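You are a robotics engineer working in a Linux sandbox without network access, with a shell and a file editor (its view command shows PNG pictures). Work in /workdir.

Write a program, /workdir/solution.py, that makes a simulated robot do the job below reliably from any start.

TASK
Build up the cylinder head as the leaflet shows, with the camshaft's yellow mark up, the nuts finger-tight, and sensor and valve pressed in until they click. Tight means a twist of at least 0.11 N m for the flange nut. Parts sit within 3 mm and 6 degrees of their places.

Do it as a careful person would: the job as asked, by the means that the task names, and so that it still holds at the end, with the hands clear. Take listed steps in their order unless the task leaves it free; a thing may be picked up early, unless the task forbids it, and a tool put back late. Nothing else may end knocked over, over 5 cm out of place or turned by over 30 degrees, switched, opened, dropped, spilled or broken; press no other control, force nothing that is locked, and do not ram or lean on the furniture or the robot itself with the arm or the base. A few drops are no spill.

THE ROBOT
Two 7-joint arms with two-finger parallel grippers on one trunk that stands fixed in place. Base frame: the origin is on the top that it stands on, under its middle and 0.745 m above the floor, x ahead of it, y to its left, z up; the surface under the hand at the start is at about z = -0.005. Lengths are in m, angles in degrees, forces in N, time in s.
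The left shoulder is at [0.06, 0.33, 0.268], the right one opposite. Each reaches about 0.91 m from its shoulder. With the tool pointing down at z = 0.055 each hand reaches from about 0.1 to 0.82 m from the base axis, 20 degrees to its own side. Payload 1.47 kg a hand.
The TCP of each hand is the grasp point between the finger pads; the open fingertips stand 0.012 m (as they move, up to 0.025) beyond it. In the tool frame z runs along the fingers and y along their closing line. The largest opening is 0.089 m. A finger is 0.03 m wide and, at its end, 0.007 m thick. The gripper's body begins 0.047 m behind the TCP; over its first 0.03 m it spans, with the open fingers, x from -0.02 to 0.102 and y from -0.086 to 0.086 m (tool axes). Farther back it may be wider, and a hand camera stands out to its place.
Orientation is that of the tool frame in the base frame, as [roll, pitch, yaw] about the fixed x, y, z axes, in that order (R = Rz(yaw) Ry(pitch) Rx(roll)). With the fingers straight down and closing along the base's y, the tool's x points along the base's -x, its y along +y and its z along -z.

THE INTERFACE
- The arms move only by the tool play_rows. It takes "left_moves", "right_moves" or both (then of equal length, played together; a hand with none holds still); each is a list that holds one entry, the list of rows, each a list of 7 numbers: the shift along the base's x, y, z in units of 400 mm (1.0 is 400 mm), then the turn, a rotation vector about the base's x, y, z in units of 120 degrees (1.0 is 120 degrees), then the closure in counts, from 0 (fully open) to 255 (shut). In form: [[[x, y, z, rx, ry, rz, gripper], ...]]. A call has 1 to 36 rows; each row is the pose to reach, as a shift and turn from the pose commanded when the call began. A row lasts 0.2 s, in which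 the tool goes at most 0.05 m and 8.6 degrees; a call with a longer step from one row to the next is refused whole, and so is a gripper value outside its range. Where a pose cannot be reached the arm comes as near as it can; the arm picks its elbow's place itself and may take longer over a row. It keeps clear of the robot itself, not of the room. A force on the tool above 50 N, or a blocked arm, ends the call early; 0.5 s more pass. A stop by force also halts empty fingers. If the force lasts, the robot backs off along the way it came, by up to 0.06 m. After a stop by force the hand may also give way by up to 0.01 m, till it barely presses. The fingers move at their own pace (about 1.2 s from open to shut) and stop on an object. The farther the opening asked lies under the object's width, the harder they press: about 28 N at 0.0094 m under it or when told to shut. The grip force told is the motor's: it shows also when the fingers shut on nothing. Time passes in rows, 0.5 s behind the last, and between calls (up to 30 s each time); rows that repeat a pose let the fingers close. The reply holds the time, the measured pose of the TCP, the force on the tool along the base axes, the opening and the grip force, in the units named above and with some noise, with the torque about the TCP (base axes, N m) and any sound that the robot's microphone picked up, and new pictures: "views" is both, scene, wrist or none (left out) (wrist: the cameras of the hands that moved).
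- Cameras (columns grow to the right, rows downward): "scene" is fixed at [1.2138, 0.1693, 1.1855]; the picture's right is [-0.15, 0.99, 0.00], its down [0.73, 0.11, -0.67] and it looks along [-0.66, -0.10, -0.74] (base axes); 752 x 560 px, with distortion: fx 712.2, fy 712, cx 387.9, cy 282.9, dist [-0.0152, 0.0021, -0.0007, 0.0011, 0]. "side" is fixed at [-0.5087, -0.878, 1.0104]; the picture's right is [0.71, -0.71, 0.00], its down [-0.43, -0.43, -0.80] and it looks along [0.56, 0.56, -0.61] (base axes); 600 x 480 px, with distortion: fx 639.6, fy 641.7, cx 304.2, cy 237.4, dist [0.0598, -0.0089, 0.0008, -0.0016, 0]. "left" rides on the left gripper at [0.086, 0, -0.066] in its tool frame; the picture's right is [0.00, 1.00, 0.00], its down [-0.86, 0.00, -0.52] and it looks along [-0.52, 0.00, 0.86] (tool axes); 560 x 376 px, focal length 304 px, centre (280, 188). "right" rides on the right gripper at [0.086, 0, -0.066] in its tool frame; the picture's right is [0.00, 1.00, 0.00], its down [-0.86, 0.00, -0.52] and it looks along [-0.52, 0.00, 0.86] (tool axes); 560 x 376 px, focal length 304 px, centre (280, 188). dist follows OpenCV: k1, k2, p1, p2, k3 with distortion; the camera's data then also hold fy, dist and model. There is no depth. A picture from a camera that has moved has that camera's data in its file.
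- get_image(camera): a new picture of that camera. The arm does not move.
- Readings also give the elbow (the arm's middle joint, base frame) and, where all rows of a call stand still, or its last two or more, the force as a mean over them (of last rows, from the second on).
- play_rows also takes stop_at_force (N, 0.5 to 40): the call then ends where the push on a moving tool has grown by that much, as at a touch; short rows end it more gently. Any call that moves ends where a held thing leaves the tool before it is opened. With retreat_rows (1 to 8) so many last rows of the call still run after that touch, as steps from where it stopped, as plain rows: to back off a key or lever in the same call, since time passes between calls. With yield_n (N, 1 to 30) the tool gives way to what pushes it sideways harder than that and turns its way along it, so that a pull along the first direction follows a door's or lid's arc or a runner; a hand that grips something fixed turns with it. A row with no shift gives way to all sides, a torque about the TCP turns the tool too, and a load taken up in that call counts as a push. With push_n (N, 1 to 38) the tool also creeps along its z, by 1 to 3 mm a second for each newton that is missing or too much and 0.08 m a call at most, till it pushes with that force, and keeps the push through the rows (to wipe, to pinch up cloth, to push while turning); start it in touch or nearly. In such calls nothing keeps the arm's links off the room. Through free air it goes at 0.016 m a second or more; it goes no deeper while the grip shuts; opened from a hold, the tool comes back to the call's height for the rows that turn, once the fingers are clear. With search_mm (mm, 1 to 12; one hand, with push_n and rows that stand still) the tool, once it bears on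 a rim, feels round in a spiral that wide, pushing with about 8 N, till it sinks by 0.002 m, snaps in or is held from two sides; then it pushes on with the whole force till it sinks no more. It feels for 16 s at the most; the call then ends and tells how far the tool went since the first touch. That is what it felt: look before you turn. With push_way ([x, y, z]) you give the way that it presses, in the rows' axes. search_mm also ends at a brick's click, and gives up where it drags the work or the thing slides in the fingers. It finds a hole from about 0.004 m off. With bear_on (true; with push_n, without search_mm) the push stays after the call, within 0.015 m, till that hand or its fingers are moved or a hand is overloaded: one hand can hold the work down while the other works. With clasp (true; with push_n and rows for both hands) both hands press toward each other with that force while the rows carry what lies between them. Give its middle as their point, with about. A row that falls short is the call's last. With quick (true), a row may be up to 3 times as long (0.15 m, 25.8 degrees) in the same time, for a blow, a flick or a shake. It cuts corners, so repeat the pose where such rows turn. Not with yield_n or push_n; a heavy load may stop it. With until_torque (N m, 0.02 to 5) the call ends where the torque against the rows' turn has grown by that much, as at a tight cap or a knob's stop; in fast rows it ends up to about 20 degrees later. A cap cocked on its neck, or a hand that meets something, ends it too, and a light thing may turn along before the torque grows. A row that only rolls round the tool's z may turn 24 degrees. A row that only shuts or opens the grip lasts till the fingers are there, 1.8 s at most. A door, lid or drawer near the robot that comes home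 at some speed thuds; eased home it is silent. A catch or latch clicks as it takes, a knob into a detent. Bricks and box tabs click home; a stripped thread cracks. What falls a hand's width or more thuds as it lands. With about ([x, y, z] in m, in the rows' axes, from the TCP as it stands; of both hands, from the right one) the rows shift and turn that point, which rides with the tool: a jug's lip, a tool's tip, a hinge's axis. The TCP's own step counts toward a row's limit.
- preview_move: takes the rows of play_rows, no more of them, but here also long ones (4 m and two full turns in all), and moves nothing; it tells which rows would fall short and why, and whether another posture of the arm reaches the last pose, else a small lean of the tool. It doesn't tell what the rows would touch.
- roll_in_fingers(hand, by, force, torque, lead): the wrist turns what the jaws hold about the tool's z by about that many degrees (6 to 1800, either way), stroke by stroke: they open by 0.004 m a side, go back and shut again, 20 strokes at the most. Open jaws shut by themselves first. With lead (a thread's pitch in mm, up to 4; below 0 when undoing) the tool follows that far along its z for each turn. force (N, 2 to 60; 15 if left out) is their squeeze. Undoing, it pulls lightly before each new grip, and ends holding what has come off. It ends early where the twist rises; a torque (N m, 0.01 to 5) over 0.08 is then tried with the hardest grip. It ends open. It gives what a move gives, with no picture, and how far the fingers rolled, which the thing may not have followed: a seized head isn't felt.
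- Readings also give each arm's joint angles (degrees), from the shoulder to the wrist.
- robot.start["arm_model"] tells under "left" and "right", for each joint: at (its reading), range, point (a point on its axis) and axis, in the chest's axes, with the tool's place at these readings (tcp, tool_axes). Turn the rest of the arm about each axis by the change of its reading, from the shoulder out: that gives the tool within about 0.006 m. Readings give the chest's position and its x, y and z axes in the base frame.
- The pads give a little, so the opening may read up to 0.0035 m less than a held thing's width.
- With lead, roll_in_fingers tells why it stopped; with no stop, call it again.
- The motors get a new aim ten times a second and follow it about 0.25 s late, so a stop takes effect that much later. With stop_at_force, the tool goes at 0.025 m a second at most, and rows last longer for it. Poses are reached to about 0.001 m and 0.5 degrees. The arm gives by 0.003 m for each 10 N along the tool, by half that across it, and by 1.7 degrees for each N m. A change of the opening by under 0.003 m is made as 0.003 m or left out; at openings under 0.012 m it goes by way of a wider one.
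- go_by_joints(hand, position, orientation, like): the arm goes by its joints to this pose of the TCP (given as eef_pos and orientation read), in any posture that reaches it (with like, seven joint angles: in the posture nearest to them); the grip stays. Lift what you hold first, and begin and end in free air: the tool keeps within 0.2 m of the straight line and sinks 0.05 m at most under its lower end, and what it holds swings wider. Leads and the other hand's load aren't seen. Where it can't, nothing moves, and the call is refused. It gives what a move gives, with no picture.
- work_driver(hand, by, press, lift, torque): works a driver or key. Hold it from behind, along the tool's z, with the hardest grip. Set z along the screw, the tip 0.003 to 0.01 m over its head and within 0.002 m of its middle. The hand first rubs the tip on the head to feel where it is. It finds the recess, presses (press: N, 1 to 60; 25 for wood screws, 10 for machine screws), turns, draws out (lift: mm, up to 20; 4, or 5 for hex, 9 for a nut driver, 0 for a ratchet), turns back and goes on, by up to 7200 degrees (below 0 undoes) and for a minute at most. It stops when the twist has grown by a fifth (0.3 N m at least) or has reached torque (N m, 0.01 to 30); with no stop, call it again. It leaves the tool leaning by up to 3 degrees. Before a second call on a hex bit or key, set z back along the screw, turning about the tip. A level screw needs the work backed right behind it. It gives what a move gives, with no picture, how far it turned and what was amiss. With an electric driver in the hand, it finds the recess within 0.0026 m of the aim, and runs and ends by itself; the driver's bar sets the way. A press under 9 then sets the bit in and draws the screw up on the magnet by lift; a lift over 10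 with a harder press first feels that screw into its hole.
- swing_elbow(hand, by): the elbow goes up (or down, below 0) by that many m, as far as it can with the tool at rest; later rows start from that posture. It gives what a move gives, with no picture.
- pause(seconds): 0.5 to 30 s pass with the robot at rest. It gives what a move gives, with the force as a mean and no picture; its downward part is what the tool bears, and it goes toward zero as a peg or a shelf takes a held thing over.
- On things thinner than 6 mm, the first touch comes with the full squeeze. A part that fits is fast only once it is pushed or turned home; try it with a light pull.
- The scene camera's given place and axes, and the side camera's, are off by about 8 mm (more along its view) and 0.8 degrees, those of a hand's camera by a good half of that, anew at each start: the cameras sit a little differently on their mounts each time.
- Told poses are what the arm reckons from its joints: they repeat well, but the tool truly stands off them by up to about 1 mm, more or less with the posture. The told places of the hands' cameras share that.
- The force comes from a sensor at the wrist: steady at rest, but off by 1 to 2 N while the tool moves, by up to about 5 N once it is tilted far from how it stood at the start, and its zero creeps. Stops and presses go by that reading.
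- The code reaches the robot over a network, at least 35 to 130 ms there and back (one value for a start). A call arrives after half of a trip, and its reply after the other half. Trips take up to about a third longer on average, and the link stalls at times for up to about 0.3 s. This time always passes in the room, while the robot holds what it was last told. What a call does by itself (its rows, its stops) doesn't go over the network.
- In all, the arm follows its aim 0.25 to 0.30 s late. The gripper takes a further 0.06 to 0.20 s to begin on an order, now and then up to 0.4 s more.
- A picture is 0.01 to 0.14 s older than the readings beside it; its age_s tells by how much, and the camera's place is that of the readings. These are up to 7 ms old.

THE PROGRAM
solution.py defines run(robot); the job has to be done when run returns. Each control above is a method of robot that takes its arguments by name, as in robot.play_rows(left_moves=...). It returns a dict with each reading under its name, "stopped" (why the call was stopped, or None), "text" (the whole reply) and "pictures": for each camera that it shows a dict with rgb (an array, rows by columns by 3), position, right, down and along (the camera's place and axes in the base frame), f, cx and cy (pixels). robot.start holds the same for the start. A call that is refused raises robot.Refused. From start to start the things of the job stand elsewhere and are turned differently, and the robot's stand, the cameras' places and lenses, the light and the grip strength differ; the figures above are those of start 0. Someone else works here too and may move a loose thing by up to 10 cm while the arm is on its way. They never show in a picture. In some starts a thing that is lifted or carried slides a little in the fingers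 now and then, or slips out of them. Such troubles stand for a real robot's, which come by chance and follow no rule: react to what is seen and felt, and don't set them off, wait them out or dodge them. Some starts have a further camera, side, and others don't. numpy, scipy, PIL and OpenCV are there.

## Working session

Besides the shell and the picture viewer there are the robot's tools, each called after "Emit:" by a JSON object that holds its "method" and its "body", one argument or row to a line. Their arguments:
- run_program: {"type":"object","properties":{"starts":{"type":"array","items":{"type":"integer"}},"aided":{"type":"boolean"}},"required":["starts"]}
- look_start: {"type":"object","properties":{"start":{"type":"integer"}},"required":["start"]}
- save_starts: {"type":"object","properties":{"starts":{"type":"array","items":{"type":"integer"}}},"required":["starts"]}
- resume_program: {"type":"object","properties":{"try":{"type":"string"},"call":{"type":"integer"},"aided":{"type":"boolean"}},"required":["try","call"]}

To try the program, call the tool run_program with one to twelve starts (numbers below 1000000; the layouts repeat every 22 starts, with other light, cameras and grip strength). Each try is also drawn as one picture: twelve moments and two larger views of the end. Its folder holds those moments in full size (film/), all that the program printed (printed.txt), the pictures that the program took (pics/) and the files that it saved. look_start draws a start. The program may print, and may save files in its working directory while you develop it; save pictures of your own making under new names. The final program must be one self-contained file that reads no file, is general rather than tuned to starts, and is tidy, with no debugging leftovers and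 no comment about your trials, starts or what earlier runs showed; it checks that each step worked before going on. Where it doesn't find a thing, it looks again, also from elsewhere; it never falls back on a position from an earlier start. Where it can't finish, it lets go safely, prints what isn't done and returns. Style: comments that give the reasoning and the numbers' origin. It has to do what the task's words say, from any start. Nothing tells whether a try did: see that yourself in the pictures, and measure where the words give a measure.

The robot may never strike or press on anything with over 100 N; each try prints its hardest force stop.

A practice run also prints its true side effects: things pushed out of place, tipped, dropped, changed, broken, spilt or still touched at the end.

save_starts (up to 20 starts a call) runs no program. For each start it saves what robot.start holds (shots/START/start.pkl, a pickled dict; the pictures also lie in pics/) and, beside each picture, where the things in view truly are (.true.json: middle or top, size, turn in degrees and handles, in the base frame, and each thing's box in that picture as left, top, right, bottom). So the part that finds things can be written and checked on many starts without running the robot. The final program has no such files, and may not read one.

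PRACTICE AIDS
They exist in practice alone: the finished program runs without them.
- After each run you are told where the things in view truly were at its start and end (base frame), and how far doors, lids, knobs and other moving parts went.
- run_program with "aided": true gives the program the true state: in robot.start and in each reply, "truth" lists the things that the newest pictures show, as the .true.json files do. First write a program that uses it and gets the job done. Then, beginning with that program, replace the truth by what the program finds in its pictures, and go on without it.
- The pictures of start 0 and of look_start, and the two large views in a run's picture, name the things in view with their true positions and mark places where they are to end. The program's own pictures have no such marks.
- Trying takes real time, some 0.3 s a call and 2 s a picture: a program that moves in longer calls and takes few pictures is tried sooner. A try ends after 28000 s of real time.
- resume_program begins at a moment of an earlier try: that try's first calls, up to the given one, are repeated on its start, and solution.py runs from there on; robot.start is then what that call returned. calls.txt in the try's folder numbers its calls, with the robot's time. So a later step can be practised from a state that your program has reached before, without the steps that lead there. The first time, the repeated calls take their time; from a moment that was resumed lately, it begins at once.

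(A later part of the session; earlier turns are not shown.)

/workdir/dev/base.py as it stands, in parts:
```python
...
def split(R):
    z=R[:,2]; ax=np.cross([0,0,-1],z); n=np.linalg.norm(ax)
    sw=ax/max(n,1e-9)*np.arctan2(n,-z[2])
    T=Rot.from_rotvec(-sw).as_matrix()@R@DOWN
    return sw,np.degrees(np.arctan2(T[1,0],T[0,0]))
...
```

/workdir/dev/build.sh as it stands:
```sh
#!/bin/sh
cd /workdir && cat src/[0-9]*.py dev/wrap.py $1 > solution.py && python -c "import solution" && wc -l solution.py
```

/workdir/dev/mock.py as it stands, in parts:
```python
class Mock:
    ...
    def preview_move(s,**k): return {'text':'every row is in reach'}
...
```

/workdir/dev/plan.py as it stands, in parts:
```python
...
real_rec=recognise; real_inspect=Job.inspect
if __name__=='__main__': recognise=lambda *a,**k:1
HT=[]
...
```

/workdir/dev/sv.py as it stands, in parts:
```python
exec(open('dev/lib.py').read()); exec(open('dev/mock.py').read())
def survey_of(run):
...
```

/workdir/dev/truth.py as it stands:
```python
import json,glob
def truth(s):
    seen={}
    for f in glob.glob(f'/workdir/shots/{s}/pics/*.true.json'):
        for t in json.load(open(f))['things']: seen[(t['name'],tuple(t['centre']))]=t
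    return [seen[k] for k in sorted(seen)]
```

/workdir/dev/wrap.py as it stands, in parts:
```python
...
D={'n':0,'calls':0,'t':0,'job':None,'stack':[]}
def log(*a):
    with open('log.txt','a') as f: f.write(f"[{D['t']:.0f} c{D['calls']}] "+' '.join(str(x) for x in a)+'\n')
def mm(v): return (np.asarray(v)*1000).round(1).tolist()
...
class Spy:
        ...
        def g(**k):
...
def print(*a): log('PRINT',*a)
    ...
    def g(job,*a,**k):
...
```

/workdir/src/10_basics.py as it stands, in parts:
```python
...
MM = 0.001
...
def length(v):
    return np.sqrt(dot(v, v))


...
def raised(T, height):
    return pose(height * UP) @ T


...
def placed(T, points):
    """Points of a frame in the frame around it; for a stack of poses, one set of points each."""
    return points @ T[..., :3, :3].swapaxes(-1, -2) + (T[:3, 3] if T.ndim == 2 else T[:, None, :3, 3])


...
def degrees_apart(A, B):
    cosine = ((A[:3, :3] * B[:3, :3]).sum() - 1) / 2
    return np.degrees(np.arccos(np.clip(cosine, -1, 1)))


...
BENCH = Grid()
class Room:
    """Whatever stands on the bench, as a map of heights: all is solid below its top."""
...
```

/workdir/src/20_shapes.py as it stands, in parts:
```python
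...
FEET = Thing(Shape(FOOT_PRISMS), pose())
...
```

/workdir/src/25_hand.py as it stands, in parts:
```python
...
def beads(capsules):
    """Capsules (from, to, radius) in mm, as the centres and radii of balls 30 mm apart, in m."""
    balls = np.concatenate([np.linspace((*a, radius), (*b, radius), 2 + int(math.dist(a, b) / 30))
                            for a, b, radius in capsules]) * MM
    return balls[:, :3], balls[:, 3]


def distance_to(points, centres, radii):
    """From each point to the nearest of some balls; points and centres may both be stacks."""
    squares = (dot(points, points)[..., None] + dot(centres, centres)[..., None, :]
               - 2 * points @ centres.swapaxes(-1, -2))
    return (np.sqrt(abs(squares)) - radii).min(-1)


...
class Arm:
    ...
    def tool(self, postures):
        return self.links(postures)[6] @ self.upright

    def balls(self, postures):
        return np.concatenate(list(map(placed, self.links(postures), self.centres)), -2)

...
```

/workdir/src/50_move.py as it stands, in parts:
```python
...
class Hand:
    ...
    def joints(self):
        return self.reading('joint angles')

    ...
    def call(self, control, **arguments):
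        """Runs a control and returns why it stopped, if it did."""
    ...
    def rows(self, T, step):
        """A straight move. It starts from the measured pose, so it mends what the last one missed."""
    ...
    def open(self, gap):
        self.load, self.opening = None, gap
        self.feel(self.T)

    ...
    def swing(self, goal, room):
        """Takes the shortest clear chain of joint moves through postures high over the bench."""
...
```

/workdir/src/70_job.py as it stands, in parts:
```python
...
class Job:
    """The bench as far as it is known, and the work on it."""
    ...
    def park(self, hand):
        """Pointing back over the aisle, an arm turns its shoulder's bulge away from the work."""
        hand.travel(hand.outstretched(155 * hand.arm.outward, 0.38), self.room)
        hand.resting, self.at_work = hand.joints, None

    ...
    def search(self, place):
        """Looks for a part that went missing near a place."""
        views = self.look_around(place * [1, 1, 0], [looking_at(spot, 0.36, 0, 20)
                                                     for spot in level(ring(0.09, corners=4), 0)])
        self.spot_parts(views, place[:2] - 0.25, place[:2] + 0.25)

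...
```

```bash
cd /workdir; cat > dev/win.sh <<'E'
#!/bin/sh
# run t0 t1 [moves]
if [ -n "$4" ]; then awk -v a=$2 -v b=$3 '$2>=a && $2<=b' runs/$1/moves.txt | sed 's/ M\[[^]]*\]//; s/{} //; s/None \[\]//; s/, /,/g' | cut -c1-${W:-170}
else awk -v a=$2 -v b=$3 '{t=substr($1,2)+0} t>=a && t<=b' runs/$1/log.txt | sed 's/, /,/g; s/  */ /g' | cut -c1-${W:-150}; fi
E
chmod +x dev/win.sh; dev/win.sh 037_start25 425 530; dev/win.sh 037_start25 440 507 m | tail -32; dev/win.sh 037_start25 660 690 m | tail -12
```

```text
[438 c236] INSPECT inlet tappet v061 4 [580.1,493.4,8.5] tilt 0 true ([-0.1,0.6,-0.5],0) share 0.79 moved [0.0,0.0,0.0] 0.0 deg 
[438 c236] missing {} odd []
[438 c236] install inlet tappet [346.5,99.9,106.5]
[438 c236] pick inlet tappet [73.4,245.5,8.5] left yaw -77 lean -40 w 29.8 open 41.8
[451 c239] refused go_by_joints it found no way there; nothing from [68.0,-22.0,-6.0,154.0,-1.0,82.0,22.0] to [84.0,-26.0,-6.0,167.0,-1.0,80.0,3.0]
[453 c241] refused go_by_joints it found no way there; nothing from [78.0,-25.0,-4.0,164.0,-0.0,80.0,6.0] to [84.0,-26.0,-6.0,167.0,-1.0,80.0,3.0]
[454 c242] refused go_by_joints it found no way there; nothing from [71.0,-23.0,-15.0,154.0,-18.0,88.0,-11.0] to [84.0,-26.0,-6.0,167.0,-1.0,80.0,3.0]
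[456 c243] refused go_by_joints it found no way there; nothing from [79.0,-25.0,-12.0,160.0,-10.0,84.0,-3.0] to [84.0,-26.0,-6.0,167.0,-1.0,80.0,3.0]
[457 c244] refused go_by_joints it found no way there; nothing from [82.0,-26.0,-9.0,164.0,-6.0,82.0,-0.0] to [84.0,-26.0,-6.0,167.0,-1.0,80.0,3.0]
[458 c245] refused go_by_joints it found no way there; nothing from [80.0,-26.0,-4.0,165.0,-2.0,81.0,0.0] to [84.0,-26.0,-6.0,167.0,-1.0,80.0,3.0]
[459 c246] refused go_by_joints it found no way there; nothing from [80.0,-26.0,-4.0,166.0,-1.0,80.0,1.0] to [84.0,-26.0,-6.0,167.0,-1.0,80.0,3.0]
[460 c247] refused go_by_joints it found no way there; nothing from [81.0,-26.0,-3.0,166.0,-1.0,80.0,2.0] to [84.0,-26.0,-6.0,167.0,-1.0,80.0,3.0]
[461 c248] refused go_by_joints it found no way there; nothing from [82.0,-34.0,-4.0,163.0,-0.0,92.0,3.0] to [84.0,-26.0,-6.0,167.0,-1.0,80.0,3.0]
[462 c249] refused go_by_joints it found no way there; nothing from [82.0,-30.0,-4.0,165.0,-0.0,86.0,2.0] to [84.0,-26.0,-6.0,167.0,-1.0,80.0,3.0]
[463 c250] refused go_by_joints it found no way there; nothing from [82.0,-28.0,-4.0,166.0,-0.0,83.0,2.0] to [84.0,-26.0,-6.0,167.0,-1.0,80.0,3.0]
[464 c251] refused go_by_joints it found no way there; nothing from [82.0,-27.0,-4.0,166.0,-0.0,81.0,2.0] to [84.0,-26.0,-6.0,167.0,-1.0,80.0,3.0]
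[465 c252] refused go_by_joints it found no way there; nothing from [82.0,-27.0,-4.0,166.0,-0.0,81.0,2.0] to [84.0,-26.0,-6.0,167.0,-1.0,80.0,3.0]
[466 c253] refused go_by_joints it found no way there; nothing from [82.0,-26.0,-4.0,166.0,-0.0,80.0,2.0] to [84.0,-26.0,-6.0,167.0,-1.0,80.0,3.0]
[466 c253] refused go_by_joints it found no way there; nothing from [82.0,-26.0,-4.0,166.0,-0.0,80.0,2.0] to [83.0,-40.0,-4.0,155.0,-0.0,105.0,4.0]
[467 c254] refused go_by_joints it found no way there; nothing from [81.0,-34.0,-3.0,161.0,0.0,93.0,2.0] to [83.0,-40.0,-4.0,155.0,-0.0,105.0,4.0]
[468 c255] refused go_by_joints it found no way there; nothing from [81.0,-37.0,-2.0,158.0,0.0,99.0,2.0] to [83.0,-40.0,-4.0,155.0,-0.0,105.0,4.0]
[469 c256] refused go_by_joints it found no way there; nothing from [80.0,-38.0,-2.0,157.0,0.0,102.0,2.0] to [83.0,-40.0,-4.0,155.0,-0.0,105.0,4.0]
[470 c257] refused go_by_joints it found no way there; nothing from [80.0,-39.0,-2.0,156.0,0.0,103.0,2.0] to [83.0,-40.0,-4.0,155.0,-0.0,105.0,4.0]
[470 c257] refused go_by_joints it found no way there; nothing from [80.0,-39.0,-2.0,156.0,0.0,103.0,2.0] to [83.0,-39.0,-4.0,156.0,-0.0,104.0,4.0]
[470 c257] PRINT Setback: there is no clear way.
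[470 c257] install inlet tappet [346.5,99.9,106.5]
[470 c257] pick inlet tappet [73.4,245.5,8.5] left yaw -92 lean -40 w 29.8 open 41.8
[478 c258] refused go_by_joints it found no way there; nothing from [80.0,-39.0,-2.0,156.0,0.0,103.0,2.0] to [84.0,-27.0,4.0,167.0,-1.0,80.0,-4.0]
[480 c259] refused go_by_joints it found no way there; nothing from [83.0,-33.0,1.0,162.0,-0.0,92.0,-1.0] to [84.0,-27.0,4.0,167.0,-1.0,80.0,-4.0]
[481 c260] refused go_by_joints it found no way there; nothing from [82.0,-30.0,4.0,164.0,-0.0,86.0,-3.0] to [84.0,-27.0,4.0,167.0,-1.0,80.0,-4.0]
[481 c260] refused go_by_joints it found no way there; nothing from [82.0,-30.0,4.0,164.0,-0.0,86.0,-3.0] to [84.0,-29.0,3.0,166.0,-1.0,83.0,-3.0]
[482 c261] refused go_by_joints it found no way there; nothing from [82.0,-30.0,5.0,165.0,-0.0,84.0,-3.0] to [84.0,-29.0,3.0,166.0,-1.0,83.0,-3.0]
[483 c262] refused go_by_joints it found no way there; nothing from [82.0,-29.0,5.0,166.0,-0.0,84.0,-4.0] to [84.0,-29.0,3.0,166.0,-1.0,83.0,-3.0]
[483 c262] refused go_by_joints it found no way there; nothing from [82.0,-29.0,5.0,166.0,-0.0,84.0,-4.0] to [84.0,-36.0,4.0,163.0,-1.0,93.0,-5.0]
[483 c262] refused go_by_joints it found no way there; nothing from [82.0,-29.0,5.0,166.0,-0.0,84.0,-4.0] to [83.0,-32.0,5.0,164.0,-1.0,88.0,-4.0]
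[483 c262] refused go_by_joints it found no way there; nothing from [82.0,-29.0,5.0,166.0,-0.0,84.0,-4.0] to [83.0,-31.0,5.0,165.0,-1.0,86.0,-4.0]
[484 c263] refused go_by_joints it found no way there; nothing from [81.0,-30.0,7.0,166.0,0.0,85.0,-4.0] to [83.0,-31.0,5.0,165.0,-1.0,86.0,-4.0]
[484 c263] refused go_by_joints it found no way there; nothing from [81.0,-30.0,7.0,166.0,0.0,85.0,-4.0] to [82.0,-30.0,5.0,165.0,-1.0,85.0,-4.0]
[484 c263] refused go_by_joints it found no way there; nothing from [81.0,-30.0,7.0,166.0,0.0,85.0,-4.0] to [82.0,-30.0,5.0,165.0,-0.0,85.0,-4.0]
[484 c263] refused go_by_joints it found no way there; nothing from [81.0,-30.0,7.0,166.0,0.0,85.0,-4.0] to [85.0,-41.0,3.0,156.0,-2.0,105.0,-5.0]
[486 c264] refused go_by_joints it found no way there; nothing from [81.0,-36.0,7.0,161.0,-0.0,95.0,-6.0] to [85.0,-41.0,3.0,156.0,-2.0,105.0,-5.0]
[486 c264] refused go_by_joints it found no way there; nothing from [81.0,-36.0,7.0,161.0,-0.0,95.0,-6.0] to [84.0,-38.0,4.0,158.0,-1.0,100.0,-5.0]
[487 c265] refused go_by_joints it found no way there; nothing from [81.0,-37.0,7.0,160.0,-0.0,97.0,-6.0] to [84.0,-38.0,4.0,158.0,-1.0,100.0,-5.0]
[488 c266] refused go_by_joints it found no way there; nothing from [81.0,-38.0,7.0,159.0,-0.0,99.0,-6.0] to [84.0,-38.0,4.0,158.0,-1.0,100.0,-5.0]
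[489 c267] refused go_by_joints it found no way there; nothing from [83.0,-38.0,4.0,159.0,-1.0,99.0,-5.0] to [84.0,-38.0,4.0,158.0,-1.0,100.0,-5.0]
[490 c268] refused go_by_joints it found no way there; nothing from [77.0,-41.0,1.0,149.0,1.0,112.0,0.0] to [84.0,-27.0,4.0,167.0,-1.0,80.0,-4.0]
[491 c269] refused go_by_joints it found no way there; nothing from [79.0,-34.0,5.0,158.0,0.0,96.0,-2.0] to [84.0,-27.0,4.0,167.0,-1.0,80.0,-4.0]
[493 c270] refused go_by_joints it found no way there; nothing from [80.0,-31.0,6.0,163.0,0.0,88.0,-4.0] to [84.0,-27.0,4.0,167.0,-1.0,80.0,-4.0]
[494 c271] refused go_by_joints it found no way there; nothing from [80.0,-29.0,7.0,165.0,0.0,84.0,-4.0] to [84.0,-27.0,4.0,167.0,-1.0,80.0,-4.0]
[494 c271] refused go_by_joints it found no way there; nothing from [80.0,-29.0,7.0,165.0,0.0,84.0,-4.0] to [84.0,-28.0,4.0,166.0,-1.0,82.0,-4.0]
[495 c272] refused go_by_joints it found no way there; nothing from [81.0,-29.0,7.0,166.0,0.0,83.0,-5.0] to [84.0,-28.0,4.0,166.0,-1.0,82.0,-4.0]
[495 c272] PRINT Setback: there is no clear way.
[495 c272] install inlet tappet [346.5,99.9,106.5]
[495 c272] pick inlet tappet [73.4,245.5,8.5] left yaw -77 lean -41 w 29.8 open 41.8
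[505 c277] recognise inlet tappet v065 tilt 0 true ([0.1,0.3,-0.5],0) share 0.69 moved [-0.5,0.2,0.0] 0.0 deg 
[506 c279] PRINT Setback: the arm cannot go straight there.
[506 c279] install inlet tappet [346.5,99.9,106.5]
[506 c279] pick inlet tappet [72.9,245.7,8.5] left yaw -107 lean -41 w 29.8 open 41.8
[514 c280] refused go_by_joints it found no way there; nothing from [82.0,-25.0,-3.0,166.0,-0.0,80.0,3.0] to [95.0,-28.0,3.0,168.0,-5.0,80.0,-7.0]
[514 c280] refused go_by_joints it found no way there; nothing from [82.0,-25.0,-3.0,166.0,-0.0,80.0,3.0] to [88.0,-26.0,-0.0,167.0,-2.0,80.0,-2.0]
[515 c281] refused go_by_joints it found no way there; nothing from [84.0,-25.0,-1.0,166.0,-1.0,80.0,0.0] to [88.0,-26.0,-0.0,167.0,-2.0,80.0,-2.0]
[515 c281] refused go_by_joints it found no way there; nothing from [84.0,-25.0,-1.0,166.0,-1.0,80.0,0.0] to [87.0,-26.0,-1.0,167.0,-2.0,80.0,-1.0]
[515 c281] refused go_by_joints it found no way there; nothing from [84.0,-25.0,-1.0,166.0,-1.0,80.0,0.0] to [86.0,-26.0,-1.0,167.0,-2.0,80.0,-0.0]
[515 c281] refused go_by_joints it found no way there; nothing from [84.0,-25.0,-1.0,166.0,-1.0,80.0,0.0] to [85.0,-26.0,-1.0,167.0,-1.0,80.0,-0.0]
[517 c282] refused go_by_joints it found no way there; nothing from [81.0,-33.0,-2.0,162.0,0.0,92.0,3.0] to [95.0,-28.0,3.0,168.0,-5.0,80.0,-7.0]
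[517 c282] refused go_by_joints it found no way there; nothing from [81.0,-33.0,-2.0,162.0,0.0,92.0,3.0] to [88.0,-31.0,0.0,165.0,-2.0,86.0,-2.0]
[518 c283] refused go_by_joints it found no way there; nothing from [83.0,-32.0,-0.0,163.0,-1.0,89.0,-0.0] to [88.0,-31.0,0.0,165.0,-2.0,86.0,-2.0]
[519 c284] refused go_by_joints it found no way there; nothing from [85.0,-31.0,1.0,164.0,-1.0,88.0,-1.0] to [88.0,-31.0,0.0,165.0,-2.0,86.0,-2.0]
[519 c284] refused go_by_joints it found no way there; nothing from [85.0,-31.0,1.0,164.0,-1.0,88.0,-1.0] to [87.0,-31.0,0.0,165.0,-2.0,87.0,-2.0]
[519 c284] refused go_by_joints it found no way there; nothing from [85.0,-31.0,1.0,164.0,-1.0,88.0,-1.0] to [87.0,-31.0,-0.0,164.0,-2.0,87.0,-1.0]
[519 c284] refused go_by_joints it found no way there; nothing from [85.0,-31.0,1.0,164.0,-1.0,88.0,-1.0] to [96.0,-36.0,2.0,164.0,-5.0,93.0,-8.0]
[519 c284] refused go_by_joints it found no way there; nothing from [85.0,-31.0,1.0,164.0,-1.0,88.0,-1.0] to [90.0,-34.0,2.0,164.0,-3.0,90.0,-5.0]
[519 c284] refused go_by_joints it found no way there; nothing from [85.0,-31.0,1.0,164.0,-1.0,88.0,-1.0] to [88.0,-32.0,1.0,164.0,-2.0,89.0,-3.0]
[519 c284] refused go_by_joints it found no way there; nothing from [85.0,-31.0,1.0,164.0,-1.0,88.0,-1.0] to [86.0,-32.0,1.0,164.0,-2.0,88.0,-2.0]
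[519 c284] refused go_by_joints it found no way there; nothing from [85.0,-31.0,1.0,164.0,-1.0,88.0,-1.0] to [85.0,-31.0,1.0,164.0,-2.0,88.0,-2.0]
[519 c284] refused go_by_joints it found no way there; nothing from [85.0,-31.0,1.0,164.0,-1.0,88.0,-1.0] to [85.0,-31.0,1.0,164.0,-1.0,88.0,-2.0]
[521 c285] refused go_by_joints it found no way there; nothing from [78.0,-34.0,-8.0,163.0,-26.0,87.0,-24.0] to [95.0,-28.0,3.0,168.0,-5.0,80.0,-7.0]
[522 c286] refused go_by_joints it found no way there; nothing from [85.0,-31.0,-0.0,165.0,-15.0,84.0,-16.0] to [95.0,-28.0,3.0,168.0,-5.0,80.0,-7.0]
[523 c287] refused go_by_joints it found no way there; nothing from [89.0,-29.0,3.0,167.0,-9.0,82.0,-12.0] to [95.0,-28.0,3.0,168.0,-5.0,80.0,-7.0]
[523 c287] refused go_by_joints it found no way there; nothing from [89.0,-29.0,3.0,167.0,-9.0,82.0,-12.0] to [93.0,-29.0,2.0,167.0,-7.0,81.0,-9.0]
[524 c288] refused go_by_joints it found no way there; nothing from [89.0,-29.0,4.0,167.0,-8.0,81.0,-11.0] to [93.0,-29.0,2.0,167.0,-7.0,81.0,-9.0]
[524 c288] refused go_by_joints it found no way there; nothing from [89.0,-29.0,4.0,167.0,-8.0,81.0,-11.0] to [92.0,-29.0,1.0,167.0,-8.0,81.0,-10.0]
[524 c288] PRINT Setback: there is no clear way.
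[524 c288] install inlet tappet [346.5,99.9,106.5]
[524 c288] pick inlet tappet [72.9,245.7,8.5] left yaw -47 lean -33 w 29.9 open 41.9
247 459.7 go_by_joints left p[78.7,236.2,103.3] o[179.9,40.4,-76.9] F[-0.4,0.6,1.7] g0.0415 J[81,-26,-3,166,-1,80,2] 
248 460.9 go_by_joints left p[75.0,237.6,151.4] o[-180.0,40.2,-76.9] F[-0.5,0.5,1.2] g0.0415 J[82,-34,-4,163,0,92,3] 
249 462.0 go_by_joints left p[75.5,236.8,126.2] o[179.9,40.5,-76.9] F[-0.6,0.6,1.7] g0.0415 J[82,-30,-4,165,0,86,2] 
250 463.0 go_by_joints left p[75.4,236.3,114.2] o[179.9,40.4,-76.9] F[-0.5,0.7,1.4] g0.0415 J[82,-28,-4,166,0,83,2] 
251 464.0 go_by_joints left p[75.7,236.7,107.6] o[179.9,40.4,-76.9] F[-0.6,0.9,1.5] g0.0415 J[82,-27,-4,166,0,81,2] 
252 465.0 go_by_joints left p[75.2,237.9,105.0] o[179.9,40.4,-76.9] F[-0.5,0.9,1.4] g0.0415 J[82,-27,-4,166,0,81,2] 
253 465.9 go_by_joints left p[75.3,237.4,103.6] o[179.9,40.4,-76.9] F[-0.5,0.8,1.4] g0.0415 J[82,-26,-4,166,0,80,2] 
254 467.2 go_by_joints left p[76.4,231.1,156.8] o[179.9,40.2,-76.9] F[-0.5,0.8,1.6] g0.0415 J[81,-34,-3,161,0,93,2] 
255 468.3 go_by_joints left p[75.6,232.7,184.1] o[179.9,40.3,-76.9] F[-0.7,1.1,1.5] g0.0415 J[81,-37,-2,158,0,99,2] 
256 469.3 go_by_joints left p[75.2,235.3,198.3] o[179.9,40.3,-76.9] F[-0.5,0.7,1.4] g0.0415 J[80,-38,-2,157,0,102,2] 
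257 470.3 go_by_joints left p[75.9,236.4,204.5] o[179.9,40.4,-76.9] F[-0.6,0.8,1.6] g0.0415 J[80,-39,-2,156,0,103,2] 
258 478.1 play_rows left p[75.8,236.3,204.4] o[179.9,40.4,-77.0] F[-0.5,0.7,1.5] g0.0415 J[80,-39,-2,156,0,103,2] 
259 479.7 go_by_joints left p[74.3,233.0,151.4] o[-179.7,40.7,-84.0] F[-0.6,1.1,1.5] g0.0415 J[83,-33,1,162,0,92,-1] 
260 480.7 go_by_joints left p[74.1,235.4,126.1] o[-179.4,40.4,-87.5] F[-0.2,0.9,1.3] g0.0415 J[82,-30,4,164,0,86,-3] 
261 481.8 go_by_joints left p[73.5,236.5,119.9] o[-179.5,40.3,-88.5] F[-0.5,0.6,1.5] g0.0415 J[82,-30,5,165,0,84,-3] 
262 482.8 go_by_joints left p[74.0,237.6,116.8] o[-179.5,40.4,-89.0] F[-0.7,0.6,1.7] g0.0415 J[82,-29,5,166,0,84,-4] 
263 484.3 go_by_joints left p[74.0,237.8,120.9] o[-179.4,40.3,-89.5] F[-0.9,0.6,1.6] g0.0415 J[81,-30,7,166,0,85,-4] 
264 485.8 go_by_joints left p[73.6,234.5,165.9] o[-179.5,40.1,-90.8] F[-0.4,0.9,1.3] g0.0415 J[81,-36,7,161,0,95,-6] 
265 486.9 go_by_joints left p[73.7,235.2,176.7] o[-179.5,40.2,-90.7] F[-0.7,1.2,1.5] g0.0415 J[81,-37,7,160,0,97,-6] 
266 487.9 go_by_joints left p[73.7,235.4,182.8] o[-179.5,40.2,-90.7] F[-0.7,0.8,1.3] g0.0415 J[81,-38,7,159,0,99,-6] 
267 488.9 go_by_joints left p[73.4,235.6,185.9] o[-179.5,40.2,-90.7] F[-0.5,0.9,1.4] g0.0415 J[83,-38,4,159,-1,99,-5] 
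268 490.2 go_by_joints left p[75.6,236.2,253.9] o[180.0,40.4,-76.8] F[-0.6,0.9,1.0] g0.0415 J[77,-41,1,149,1,112,0] 
269 491.4 go_by_joints left p[75.8,227.2,175.0] o[-179.2,40.6,-83.7] F[-0.6,1.0,1.5] g0.0415 J[79,-34,5,158,0,96,-2] 
270 492.6 go_by_joints left p[74.4,231.2,137.3] o[-179.5,40.5,-87.3] F[-0.7,1.1,1.3] g0.0415 J[80,-31,6,163,0,88,-4] 
271 493.6 go_by_joints left p[73.9,235.6,119.3] o[-179.5,40.4,-89.6] F[-0.7,0.6,1.7] g0.0415 J[80,-29,7,165,0,84,-4] 
272 494.7 go_by_joints left p[73.5,236.3,115.0] o[179.9,40.5,-90.5] F[-0.7,0.8,1.6] g0.0415 J[81,-29,7,166,0,83,-5] 
273 501.5 play_rows left p[73.5,236.3,115.1] o[179.9,40.5,-90.4] F[-0.6,0.8,1.7] g0.0415 J[81,-29,7,166,0,83,-5] 
274 502.8 go_by_joints left p[76.4,235.1,102.2] o[-179.9,41.5,-76.9] F[-0.1,1.0,1.4] g0.0415 J[82,-24,-4,166,0,80,2] 
275 503.6 play_rows left {'stop_at_force': 5} p[75.0,234.7,102.2] o[179.7,41.0,-77.3] F[-0.4,1.0,1.3] g0.0415 J[82,-25,-4,166,0,80,2] 
276 504.4 play_rows left p[76.4,235.3,102.1] o[179.7,41.0,-76.8] F[-0.3,1.0,1.3] g0.0415 J[81,-25,-4,166,0,80,2] 
277 505.3 play_rows left p[76.4,235.3,102.1] o[179.7,41.0,-76.8] F[-0.5,0.9,1.3] g0.0415 J[81,-25,-4,166,0,80,2] 
278 506.3 play_rows left p[75.5,235.5,101.8] o[-179.4,41.1,-76.2] F[-0.4,1.1,1.4] g0.0415 J[82,-25,-3,166,0,80,3] 
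375 674.8 play_rows left p[76.1,233.3,103.3] o[179.9,32.2,-77.0] F[-0.4,0.7,1.1] g0.0415 J[77,-38,2,171,2,79,0] 
376 675.6 play_rows left p[76.1,233.4,103.2] o[179.9,32.2,-77.0] F[-0.5,0.7,1.0] g0.0415 J[77,-38,2,171,2,79,0] 
377 676.7 play_rows left p[74.6,233.4,102.3] o[-179.5,32.3,-76.7] F[-0.4,0.6,1.0] g0.0415 J[78,-37,2,171,2,78,1] 
379 680.4 play_rows left {'stop_at_force': 5} p[75.6,233.9,26.8] o[-179.9,32.2,-76.9] F[-0.4,0.7,1.2] g0.0415 J[77,-18,3,175,2,55,0] 
380 681.3 play_rows left p[75.6,233.9,27.6] o[-179.9,32.1,-76.9] F[-0.3,0.7,1.2] g0.0415 J[77,-18,3,175,2,55,0] 
381 682.7 play_rows left p[75.7,233.9,27.6] o[-180.0,32.1,-76.9] F[-0.2,0.6,1.5] g0.0296 J[77,-18,3,175,2,55,0] 
383 684.1 play_rows left {'stop_at_force': 5} p[75.9,233.6,33.3] o[-179.9,32.1,-76.9] F[-0.4,0.6,0.7] g0.0296 J[76,-20,3,175,2,57,0] 
384 685.4 play_rows left {'stop_at_force': 5} p[75.7,234.2,28.0] o[-180.0,32.1,-76.9] F[-0.3,0.6,0.9] g0.0296 J[76,-18,3,175,2,55,0] 
385 686.4 play_rows left p[75.8,234.1,27.9] o[179.6,32.4,-77.1] F[-0.3,0.7,1.5] g0.0377 J[76,-18,2,175,2,55,0] 
387 687.5 play_rows left p[75.7,234.1,27.9] o[179.6,32.4,-77.1] F[-0.4,0.7,1.3] g0.0377 J[76,-18,2,175,2,55,0] 
389 688.8 play_rows left p[75.7,234.1,27.9] o[179.6,32.4,-77.1] F[-0.2,0.7,1.3] g0.0377 J[76,-18,2,175,2,55,0] 
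391 690.0 play_rows left p[75.7,234.1,27.9] o[179.6,32.4,-77.1] F[-0.4,0.7,1.4] g0.0377 J[76,-18,2,175,2,55,0] 
```

```bash
cd /workdir; cat src/60_grasps.py; grep -n "class Room" -A62 src/*.py | cut -d- -f3- 
```

```text
# ---------------------------------------------------------------------------- ways to hold a part

# A tool pose that is on offer, how wide the jaws are open there, and what speaks against it.
# Costs are on the scale of Arm.strain. The width is that of the part between the jaws.
Option = namedtuple('Option', 'T opening cost width', defaults=(0, 0))


def openings(T, width, cost):
    return [Option(T, width + spare, cost + more, width) for spare, more in ((0.012, 0), (0.007, 30))]


def grasps(point, width, yaw, tilt, below, cost, aside=0.0, roll=0):
    """Options with a point between the pads and the fingers' lowest corner so far below it."""
    sine, cosine = np.sin(np.radians(abs(tilt))), np.cos(np.radians(tilt))
    # A tilted finger holds by its corner, unless its middle reaches 5 mm past the point.
    inset = np.clip((below - 0.005 * cosine) / (sine + 1e-9), below / (sine + cosine), 0.0155)
    inside = (aside - np.sign(tilt) * (0.0155 - inset), 0,
              fingertip(width) - (below - inset * sine) / cosine)
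    return openings(pose(point) @ pointing_down(yaw, tilt, roll) @ inverse(pose(inside)), width, cost)


def jaw_yaws(part, spans):
    """The tool yaws at which the jaws close along one of the level spans, each with its width."""
    spans = [(part.T[:3, :3] @ direction, width) for direction, width in spans]
    return [(heading(direction) + side, width)
            for direction, width in spans for side in (90, -90) if abs(direction[2]) < 0.2]


def lies_right(part):
    if part.shape is CAMSHAFT:
        return abs(mark_angle(part)) < 15
    return abs(part.T[2, 2] - part.shape.rests[0][2, 2]) < 0.2


def mark_angle(shaft):
    return np.degrees(angle_about(shaft.T[:3, 2], UP, shaft.T[:3, 1]))


def fitting_grasps(part):
    """The ways to take a part that leave it free to go into its place."""
    kind, found = part.shape, []
    if kind is CAMSHAFT:
        # The pads bear on the lobes at 30 and 65 mm, since on a single lobe the shaft would
        # pivot. The two are equally wide only when the fingers point along the mark.
        for side, tilt in itertools.product((1, -1), (0, 8, -8)):
            found += grasps(placed(part.T, 0.047 * UP), 0.031, heading(side * part.T[:3, 2]), tilt,
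                            0.014, 4 * abs(tilt), roll=side * mark_angle(part))
    elif kind in PLUGS:
        # Taken at 45 degrees as it lies, it is held at 45 degrees when upright. The grip is
        # toward the connector, so that the fingers' other corner stays short of the boss.
        width, back = kind.spans[0][1], 0.003 if kind is SENSOR else 0.007
        for tilt in (45, 35, 55):
            found += grasps(placed(part.T, back * UP), width, heading(-part.T[:3, 2]), tilt,
                            width / 2 - 0.0025, 3 * abs(tilt - 45))
    elif kind is NUT and lies_right(part):
        for yaw, width in jaw_yaws(part, kind.spans[:3]):
            found += grasps(part.at, width, yaw, 0, 0.0025, 0)
    elif lies_right(part):
        # A seated tappet stands 11.5 mm proud of its bore, so only the top 10 mm are held.
        spans = kind.spans[:1] if kind is CAP else kind.spans
        for (yaw, width), aside in itertools.product(jaw_yaws(part, spans), (0, 0.006, -0.006)):
            found += grasps(part.at + 0.010 * UP, width, yaw, 0, 0.007, 40 * bool(aside), aside)
    return found


def handling_grasps(part, wall, chance):
    """The ways to take a part just to lay it down again. Beside a wall the jaws must close along it."""
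    if part.shape is CAMSHAFT:
        # The middle journal is round, and near enough to the centre of gravity at 19 mm.
        return [grasp for side in (1, -1) for tilt in (0, 8, -8) for roll in range(-40, 41, 10)
                for grasp in grasps(placed(part.T, 0.004 * UP), 0.0228, heading(side * part.T[:3, 2]),
                                    tilt, 0.010, 3 * abs(tilt) + abs(roll), roll=roll)]
    surface, found = placed(part.T, part.shape.surface), []
    foot = np.r_[surface[:, :2].mean(0), surface[:, 2].min()]
    yaws = [wall + 15 * k for k in range(24)]
    yaws += [yaw for yaw, _ in jaw_yaws(part, part.shape.spans) if not is_round(part)]
    tilts = (0, 8, -8, 14, -14, 20, -20, 30, -30, 42, -42, 53, -53, 64)
    for yaw, tilt, aside, height in itertools.product(yaws, tilts, range(-21, 22, 3), (2, 8)):
        # In a tight corner the only grasp may lie between these steps.
        tilt, aside = (tilt, aside) + chance.uniform(-1, 1, 2) * (3, 1.5) * bool(tilt)
        corner = 15.5 * np.sin(np.radians(abs(tilt)))
        tips = (pose(foot) @ spin(UP, yaw) @ pose(np.array([aside, 0, height + corner]) * MM)
                @ pointing_down(0, tilt))
        found += pinch(part, tips, abs(tilt))
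    return found


def pinch(part, tips, cost):
    """Options with the middle of the fingers' ends at a pose, if the part can be held that way."""
    def depth(points):
        return np.minimum(0.0155 - abs(points[..., 0]), -points[..., 2])

    inside = inverse(tips) @ part.T
    surface = placed(inside, part.shape.surface)
    between, firmly = (surface[depth(surface) > margin] for margin in (0, 0.002))
    # The pads must bear with their faces: their edges would squeeze the part out.
    if len(firmly) < 6 or np.ptp(between[:, 1]) > np.ptp(firmly[:, 1]) + 0.3 * MM:
        return []
    a, b = (firmly[abs(firmly[:, 1] - end(firmly[:, 1])) < 0.3 * MM].mean(0) for end in (np.min, np.max))
    width, skew = (b - a)[1], length((b - a)[::2])
    if skew > 0.45 * width:
        return []
    cost += 10000 * skew + 8000 * max(0.006 - depth(inside[:3, 3]), 0) + 40 * (width > 0.04)
    return openings(tips @ pose((0, (a + b)[1] / 2, -fingertip(width))), width, cost)


def ways_to_lie(part, tool, turn_over):
    """A part at rest on the floor of its frame: much as it lies now, or a quarter turn nearer to right."""
    rests, T, lies = part.shape.rests, pose(R=part.T[:3, :3]), []
    if part.shape is CAMSHAFT:
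        off = mark_angle(part)
        return [raised(spin(X, 88) @ spin(UP, off - np.clip(off, -most, most) * turn_over), 0.020)
                for most in (40, 60)]
    rest = min(rests, key=lambda rest: abs(rest - T)[2, 2])
    if turn_over:
        rest = rests[1] if rest[2, 2] < -0.9 else rests[0]
    rolls = spin(UP, np.arange(0, 360, 180 if part.shape is CAP else 3))
    for turned in spin(tool[:3, 1], (0, -90, 90) if turn_over else (0,)) @ T:
        top = max(placed(turned @ rolls, rest[2:3, :3])[:, 0], key=lambda way: way[2])
        if top[2] > 0.7:
            lie = pose(R=turn(unit(np.cross(top, UP)), np.arccos(min(top[2], 1)))) @ turned
            lies.append(raised(lie, -placed(lie, part.shape.corners)[:, 2].min()))
    return lies


src/10_basics.py:148:class Room:
    """Whatever stands on the bench, as a map of heights: all is solid below its top."""

    REACHES = np.array([0, 1, 2, 4, 6, 9, 13, 18, 24, 31, 39])

    def __init__(self, floor, heights, things=()):
        self.floor, heights = floor, np.float32(np.where(heights > floor, heights, -1))
        for cloud in (cloud for thing in things for cloud in thing.clouds()):
            np.maximum(heights, cloud[:, 2].max(), heights, where=BENCH.cover([cloud]))
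        # Layer k holds the highest point within REACHES[k] cells.
        self.layers = np.dstack(list(itertools.accumulate(
            map(disc, np.diff(self.REACHES)), cv2.dilate, initial=heights)))
        self.aside = np.float32(np.r_[0, self.REACHES[:-1] + 1] * BENCH.cell)

    def from_things(self, points):
        """The distance of points from the nearest thing; at most 80 mm is told."""
        above = np.maximum(np.float32(points[..., 2:]) - self.layers[BENCH.index(points)], 0)
        return np.sqrt((above**2 + self.aside**2).min(-1, initial=0.08**2))

    def clearance(self, points):
        return np.minimum(self.from_things(points), points[..., 2] - self.floor)
```

```bash
cd /workdir; f(){ dev/win.sh $1 $2 $3 | grep -v 'install\|fit ' | sed 's/refused go_by_joints it found no way there; nothing/REF/; s/\.0//g' | awk '/REF/{n++; if(n>1)next} !/REF/{n=0} {print}' | head -$4; }; echo 23; f 037_start23 1500 1610 9; echo 27; f 037_start27 2250 2340 7; echo 37; f 037_start37 1495 1525 7; W=150 dev/win.sh 037_start37 1512 1523 m | tail -6; echo 38; f 037_start38 770 850 6; grep -h -o "short by.*" -r runs/*/log.txt runs/*/printed.txt 2>/dev/null | sed 's/[0-9.]\+/N/g' | cut -c1-200 | sort | uniq -c | sort -rn | head -5
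```

```text
23
[1500 c869] REF from [135,-25,15,168,6,72,-41] to [157,-24,13,168,4,71,-47
[1523 c883] INSPECT exhaust tappet v201 2 [-19.3,-325.9,9.1] tilt 81 true share 0.42 moved [-4.7,6.2,3.1] 113.2 deg 
[1523 c883] missing {} odd [('exhaust tappet',[-19.3,-325.9,9.1],np.float64(0.2))]
[1523 c883] pick exhaust tappet [-19.3,-325.9,9.1] right yaw 180 lean -41 w 25.8 open 37.8
[1563 c887] REF from [97,-38,7,139,1,110,-6] to [167,-43,9,149,1,114,-8]
[1576 c898] PRINT Setback: there is no clear way.
[1576 c898] pick exhaust tappet [-19.3,-325.9,9.1] right yaw 180 lean -41 w 25.8 open 37.8
[1603 c900] PRINT Setback: the arm cannot go straight there.
[1603 c900] pick exhaust tappet [-19.3,-325.9,9.1] right yaw 180 lean -44 w 25.8 open 37.8
27
[2260 c1095] INSPECT flange nut v223 4 [236.3,-41.1,2.2] tilt 100 true share 0.29 moved [5.3,-1.8,-0.1] 178.3 deg 
[2284 c1105] INSPECT flange nut v227 4 [226.4,-51.4,2.2] tilt 100 true share 0.26 moved [-4.5,3.8,-0.1] 178.9 deg 
[2284 c1105] missing {'flange nut': 1} odd []
[2284 c1105] pick flange nut [4.9,-276.1,0.7] right yaw 122 lean -41 w 13 open 25
[2298 c1107] REF from [47,-41,-12,160,-8,60,-79] to [130,-26,-4,167,2,80,4
[2315 c1118] PRINT Setback: there is no clear way.
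[2315 c1118] pick flange nut [4.9,-276.1,0.7] right yaw 122 lean -40 w 13 open 25
37
[1501 c799] missing {} odd []
[1501 c799] pick bearing cap [151.3,-383.7,8.6] right yaw -33 lean -33 w 18 open 30
[1511 c805] recognise bearing cap v148 tilt 0 true ([0.4,0.8,0.4],0) share 0.77 moved [-0.7,-0.1,0] 0.2 deg 
[1519 c811] PRINT Setback: the arm cannot go straight there.
[1519 c811] lay_down [151.3,-385,27.4] yaw -33 lean -32
[1522 c815] PRINT Setback: the arm cannot go straight there.
[1522 c815] pick bearing cap [150,-384,9] right yaw -33 lean -41 w 18 open 30
808 1516.4 play_rows right {'stop_at_force': 5} p[152.2,-384.1,27.3] o[179.8,32.6,-33.4] F[0.7,-0.4,0.0] g0.03 J[-63,-18,36,173,14,56,-9] 
809 1517.2 play_rows right p[151.4,-385.0,27.5] o[-179.5,32.1,-32.5] F[0.7,-0.4,-0.1] g0.03 J[-62,-18,35,173,14,56,-10] 
810 1518.7 play_rows right p[151.3,-385.0,27.4] o[-179.6,32.1,-32.5] F[0.6,-0.4,0.1] g0.0184 J[-62,-18,35,173,14,56,-10] 
812 1520.0 play_rows right {'stop_at_force': 5} p[151.7,-385.3,32.7] o[-179.6,32.1,-32.5] F[0.8,-0.6,-0.7] g0.0184 J[-62,-20,35,173,14,58,-11] 
813 1521.2 play_rows right {'stop_at_force': 5} p[151.2,-385.0,27.7] o[-179.5,32.1,-32.5] F[0.6,-0.4,-0.4] g0.0184 J[-62,-18,35,173,14,56,-10] 
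814 1522.2 play_rows right p[151.3,-385.0,27.7] o[-179.5,32.1,-32.5] F[0.7,-0.4,0.1] g0.0268 J[-62,-18,35,173,14,56,-10] 
38
[779 c488] REF from [61,19,22,121,-23,28,-146] to [68,21,20,121,-21,24,-157.
[811 c503] PRINT Setback: there is no clear way.
[811 c503] pick bearing cap [83.9,-250.2,3.8] right yaw 99 lean -41 w 66 open 78
[835 c509] REF from [-38,-20,-2,133,-3,86,-2] to [91,-24,-1,167,-6,77,-5]
    118 short by N m and N degrees; no clear posture reaches the last pose from here)
      9 short by N m and N degrees; no clear posture reaches the last pose from here; it does with the tool turned by [N, N, N] degrees about the base axes)
      9 short by N m and N degrees; another posture of the arm reaches the last pose)
      3 short by N m and N degrees)']
      2 short by N m and N degrees; no clear posture reaches the last pose from here; it does with the tool turned by [N, -N, -N] degrees about the base axes)
```

```bash
cd /workdir; grep -n "^STAND\|^FEET" -A2 src/20*.py | cut -c1-160; cat > dev/t15.py <<'E'
exec(open('dev/lib.py').read()); exec(open('dev/mock.py').read())
A=Mock(0).A; print(A['left'].range.tolist())
def comps(arm,q):
    b=arm.balls(np.array(q,float)); out={}
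    col=beads([((60,330*arm.outward,0),(60,330*arm.outward,268),46)]); post=beads([((0,0,100),(-200,0,900),18)])
    for n,body,lo in (('col',col,3),('post',post,0),('l0',(b[arm.link==0],arm.radii[arm.link==0]),4),('l1',(b[arm.link==1],arm.radii[arm.link==1]),4),('l4',(b[arm.link==4],arm.radii[arm.link==4]),6)):
        d=distance_to(b,*body)-arm.radii; d[arm.link<lo]=9; k=d.argmin(); out[n]=f'{d[k]*1e3:.0f}/L{arm.link[k]}'+(str((b[k]*1e3).round().astype(int)) if n=='post' and d[k]<.1 else '')
    return ' '.join(f'{a} {c}' for a,c in out.items())
if __name__=='__main__':
  seen=[]
  for f in sorted(glob.glob('runs/037*/log.txt')):
    M={int(l.split()[0]):l.split()[3] for l in open(f.replace('log','moves'))}
    for l in open(f):
        m=re.search(r'c(\d+)\].*refused go_by_joints (.*) from (\[.*\]) to (\[.*\])',l)
        if not m: continue
        a,b=np.array(eval(m[3])),np.array(eval(m[4])); h=M.get(int(m[1]))
        if h and abs(a-b).max()<5 and not any(abs(b-s).max()<10 for s in seen):
            seen.append(b); print(f[14:16],h[0],m[2][:12],b.astype(int).tolist(),comps(A[h],b))
E
timeout 100 python dev/t15.py
```

```text
118:FEET = Thing(Shape(FOOT_PRISMS), pose())
119:STAND = Thing(Shape(FOOT_PRISMS + [(outline + (60, y), -8, top) for y in (330, -330)
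120-                                   for outline, top in ((box(87, 80), -2), (ring(46), 240))]), pose())
121-
[[-175.0, 175.0], [-116.0, 118.0], [-175.0, 175.0], [-3.0, 181.0], [-175.0, 175.0], [-95.0, 178.0], [-175.0, 175.0]]
23 l it found no  [-166, -22, -5, 168, -3, 70, -56] col 38/L6 post 232/L3 l0 98/L6 l1 75/L4 l4 50/L6
23 l it found no  [-164, -24, -3, 167, 0, 71, -43] col 56/L6 post 238/L3 l0 104/L6 l1 77/L4 l4 50/L6
23 l it found no  [-166, -23, 1, 168, 2, 70, 46] col 46/L6 post 244/L3 l0 104/L6 l1 75/L4 l4 50/L6
23 l it found no  [-163, -27, -2, 166, 0, 76, 8] col 68/L6 post 243/L3 l0 100/L6 l1 79/L4 l4 50/L6
23 r it found no  [-157, -23, -3, 168, 0, 70, 33] col 54/L6 post 237/L3 l0 109/L6 l1 75/L4 l4 51/L6
23 r it found no  [-166, -23, -11, 168, -3, 70, 58] col 42/L6 post 223/L3 l0 100/L6 l1 75/L4 l4 51/L6
23 r it found no  [164, -25, 13, 168, 1, 71, -53] col 42/L6 post 221/L4 l0 95/L6 l1 75/L4 l4 50/L6
23 r it found no  [166, -33, 14, 164, 4, 89, -7] col 44/L6 post 235/L4 l0 67/L6 l1 74/L6 l4 51/L6
23 r it found no  [162, -23, 18, 163, 4, 83, -6] col 50/L6 post 234/L4 l0 87/L6 l1 86/L4 l4 51/L6
23 r it found no  [156, -35, 22, 158, 5, 99, -12] col 44/L6 post 238/L6 l0 55/L6 l1 44/L6 l4 51/L6
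25 l it found no  [84, -26, -6, 167, -1, 80, 3] col 41/L6 post 114/L5 l0 85/L6 l1 77/L4 l4 50/L6
25 l it found no  [83, -40, -4, 155, 0, 105, 4] col 45/L6 post 133/L6 l0 50/L6 l1 62/L6 l4 51/L6
25 l it found no  [83, -32, 5, 164, -1, 88, -4] col 46/L6 post 84/L5[ 70  77 323] l0 73/L6 l1 83/L4 l4 50/L6
25 l it found no  [93, -29, 2, 167, -7, 81, -9] col 41/L6 post 58/L5[ 37  82 299] l0 83/L6 l1 77/L4 l4 50/L6
25 l it found no  [68, -35, 0, 170, 3, 79, 5] col 47/L6 post 153/L6 l0 78/L6 l1 70/L4 l4 50/L6
27 r it found no  [122, -28, -4, 167, 1, 78, -4] col 56/L6 post 48/L5[ -59 -107  297] l0 90/L6 l1 77/L4 l4 51/L6
27 r it found no  [127, -33, -4, 164, 1, 88, 2] col 49/L6 post 60/L5[ -78 -118  328] l0 73/L6 l1 83/L4 l4 51/L6
27 l it found no  [92, 25, 8, 111, -27, 35, -118] col 215/L3 post 35/L4[ 11 -30 425] l0 282/L4 l1 173/L4 l4 51/L6
27 l it found no  [91, 32, 15, 99, -32, 43, -115] col 215/L3 post 27/L4[ -7 -41 440] l0 301/L4 l1 186/L4 l4 50/L6
27 l it found no  [72, 7, 32, 125, -27, 40, -118] col 215/L3 post 28/L5[-10 -63 393] l0 250/L4 l1 154/L4 l4 50/L6
38 l it found no  [68, 21, 20, 121, -21, 24, -157] col 215/L3 post 104/L6 l0 261/L4 l1 160/L4 l4 51/L6
```

```bash
cd /workdir; cat > dev/t16.py <<'E'
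__name__='x'; exec(open('dev/t15.py').read())
PTS={'cam':(86,0,-66),'cam2':(100,0,-90),'tcp':(0,0,0),'palm':(0,0,-50),'body':(0,0,-130)}
def c2(arm,q):
    T=arm.tool(np.array(q,float)); P=placed(T,np.array(list(PTS.values()))*MM); return np.r_[length((P-arm.shoulder)[:,:2]),P[0,2]]*1e3
R={'go_by_joints':[],'play_rows':[]}
for f in sorted(glob.glob('runs/03*/moves.txt')):
    for l in open(f):
        w=l.split(); m=re.search(r'J(\[.*?\])',l)
        if w[2] in R and m:
            q=eval(m[1])
            if q[3]>150 and q[5]>50: R[w[2]].append(np.r_[c2(A[w[3]],q),q,float(re.search(r' g(\S+)',l)[1])*1e3])
print(list(PTS),'camz')
for k,v in R.items():
    v=np.array(v); print(k,len(v)); o=v[v[:,0].argsort()][:24:6]; print(o.round().astype(int))
print('refused')
for h,q in [('right',[164,-25,13,168,1,71,-53]),('right',[156,-35,22,158,5,99,-12]),('left',[84,-26,-6,167,-1,80,3]),('left',[83,-40,-4,155,0,105,4]),('left',[68,-35,0,170,3,79,5]),('right',[122,-28,-4,167,1,78,-4]),('right',[127,-33,-4,164,1,88,2])]: print(c2(A[h],q).round().astype(int),q)
E
timeout 100 python dev/t16.py; grep -h -A0 "preview" runs/037_start37/calls.txt | tail -1 | cut -c1-300
```

```text
[[-175.0, 175.0], [-116.0, 118.0], [-175.0, 175.0], [-3.0, 181.0], [-175.0, 175.0], [-95.0, 178.0], [-175.0, 175.0]]
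982 1736.2 s preview_moveTraceback (most recent call last):
  File "/workdir/dev/t16.py", line 11, in <module>
    if q[3]>150 and q[5]>50: R[w[2]].append(np.r_[c2(A[w[3]],q),q,float(re.search(r' g(\S+)',l)[1])*1e3])
                                                                  ~~~~~^^^^^^^^^^^^^^^^^^^^^^^^^^^^
ValueError: could not convert string to float: 'o_by_joints'
```

```bash
cd /workdir; sed -i "s/r' g(\\\\S+)'/r' g(-?\\\\d\\\\S*)'/" dev/t16.py; timeout 100 python dev/t16.py | tail -n +2
```

```text
['cam', 'cam2', 'tcp', 'palm', 'body'] camz
go_by_joints 1130
[[ 105  109  127  144  172  160 -114  -52  -44  175  -32   74 -112    0]
 [ 124  134  124  153  200  155 -157  -17   -1  166    1   67  137    0]
 [ 126  135  127  155  201  160 -159  -19   -2  166    1   68  136    0]
 [ 129  138  130  158  204  199  132  -26    6  163    3   78  134    0]]
play_rows 1376
[[ 105  109  127  144  172  160 -114  -52  -44  175  -32   74 -112    0]
 [ 125  135  125  154  201  155  165  -18   16  166    3   67 -140    0]
 [ 125  135  124  153  200  154 -162  -17   -7  166   -3   67 -134    0]
 [ 128  137  129  157  203  149  132  -16    2  166   -1   65 -136    0]]
refused
[204 227 116 144 189 100] [164, -25, 13, 168, 1, 71, -53]
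[201 228  93 128 184 165] [156, -35, 22, 158, 5, 99, -12]
[198 224  90 123 175  94] [84, -26, -6, 167, -1, 80, 3]
[203 229  95 127 178 209] [83, -40, -4, 155, 0, 105, 4]
[205 230  98 125 170 110] [68, -35, 0, 170, 3, 79, 5]
[213 238 104 134 182 102] [122, -28, -4, 167, 1, 78, -4]
[206 232  98 129 179 134] [127, -33, -4, 164, 1, 88, 2]
```

```bash
cd /workdir; cat > dev/x38.py <<'E'

def _run(robot):
    job=D['job']=Job(robot); L,R=job.hands
    for h in job.hands: job.park(h)
    room=Room(-.005,np.zeros(BENCH.shape)-1,[FEET]); raw=robot._r
    def go(h,q):
        T=h.arm.tool(np.array(q,float))
        try: h.call('go_by_joints',hand=h.side,position=T[:3,3].tolist(),orientation=Rot.from_matrix(T[:3,:3]).as_euler('xyz',True).tolist(),like=list(map(float,q))); return 'ok '+str(h.joints.round().astype(int).tolist())
        except robot.Refused as e: return 'REF '+str(e)[:int(200*(not D.setdefault('said',0)))]+str(D.update(said=1) or '')
    def pv(h,T,step=.012): return robot.preview_move(**h.rows(T,step))['text'].replace('\n',' ')[:330]
    L.open(.0418); job.at_work=L
    L.swing(np.array([68,-22,-6,154,-1,82,22.]),Room(0,np.full(BENCH.shape,.05)))
    base=[78,-25,-4,164,0,80,6]
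    for q in ([84,-26,-6,167,-1,80,3],[80,-26,-2,167,0,80,2],[60,-26,-6,167,-1,80,3],[84,-24,-6,165,-1,80,3],[84,-22,-6,163,-1,80,3],[84,-26,-6,167,-1,74,3],[84,-30,-6,165,-1,84,3],[70,-28,0,168,0,82,3],[70,-28,0,168,0,86,3]):
        go(L,base); t=pv(L,L.arm.tool(np.array(q,float)))[:90]; log('PRINT',q,go(L,q),t)
    log('PRINT',go(L,[70,-34,0,167,0,76,3]))
    top=L.arm.tool(np.array([77,-38,2,171,2,79,0.])); log('PRINT down',pv(L,top)); L.call('play_rows',**L.rows(top,.01))
    low=raised(top,-.05); log('PRINT down',pv(L,low,.005)); L.call('play_rows',**L.rows(low,.005)); log('PRINT',L.joints, pv(L,top))
    low=raised(top,-.075); log('PRINT down',pv(L,low,.005)); L.call('play_rows',**L.rows(low,.005),stop_at_force=5); log('PRINT',L.joints,pv(L,raised(low,.04)))
    log('PRINT fine',pv(L,raised(low,.04),.003)); log('PRINT coarse',pv(L,raised(low,.075),.04))
    L.call('play_rows',**L.rows(raised(low,.04),.012)); log('PRINT',L.joints,mm((L.T-raised(low,.04))[:3,3]),degrees_apart(L.T,low))
E
dev/build.sh dev/x38.py
```

```text
2049 solution.py
```

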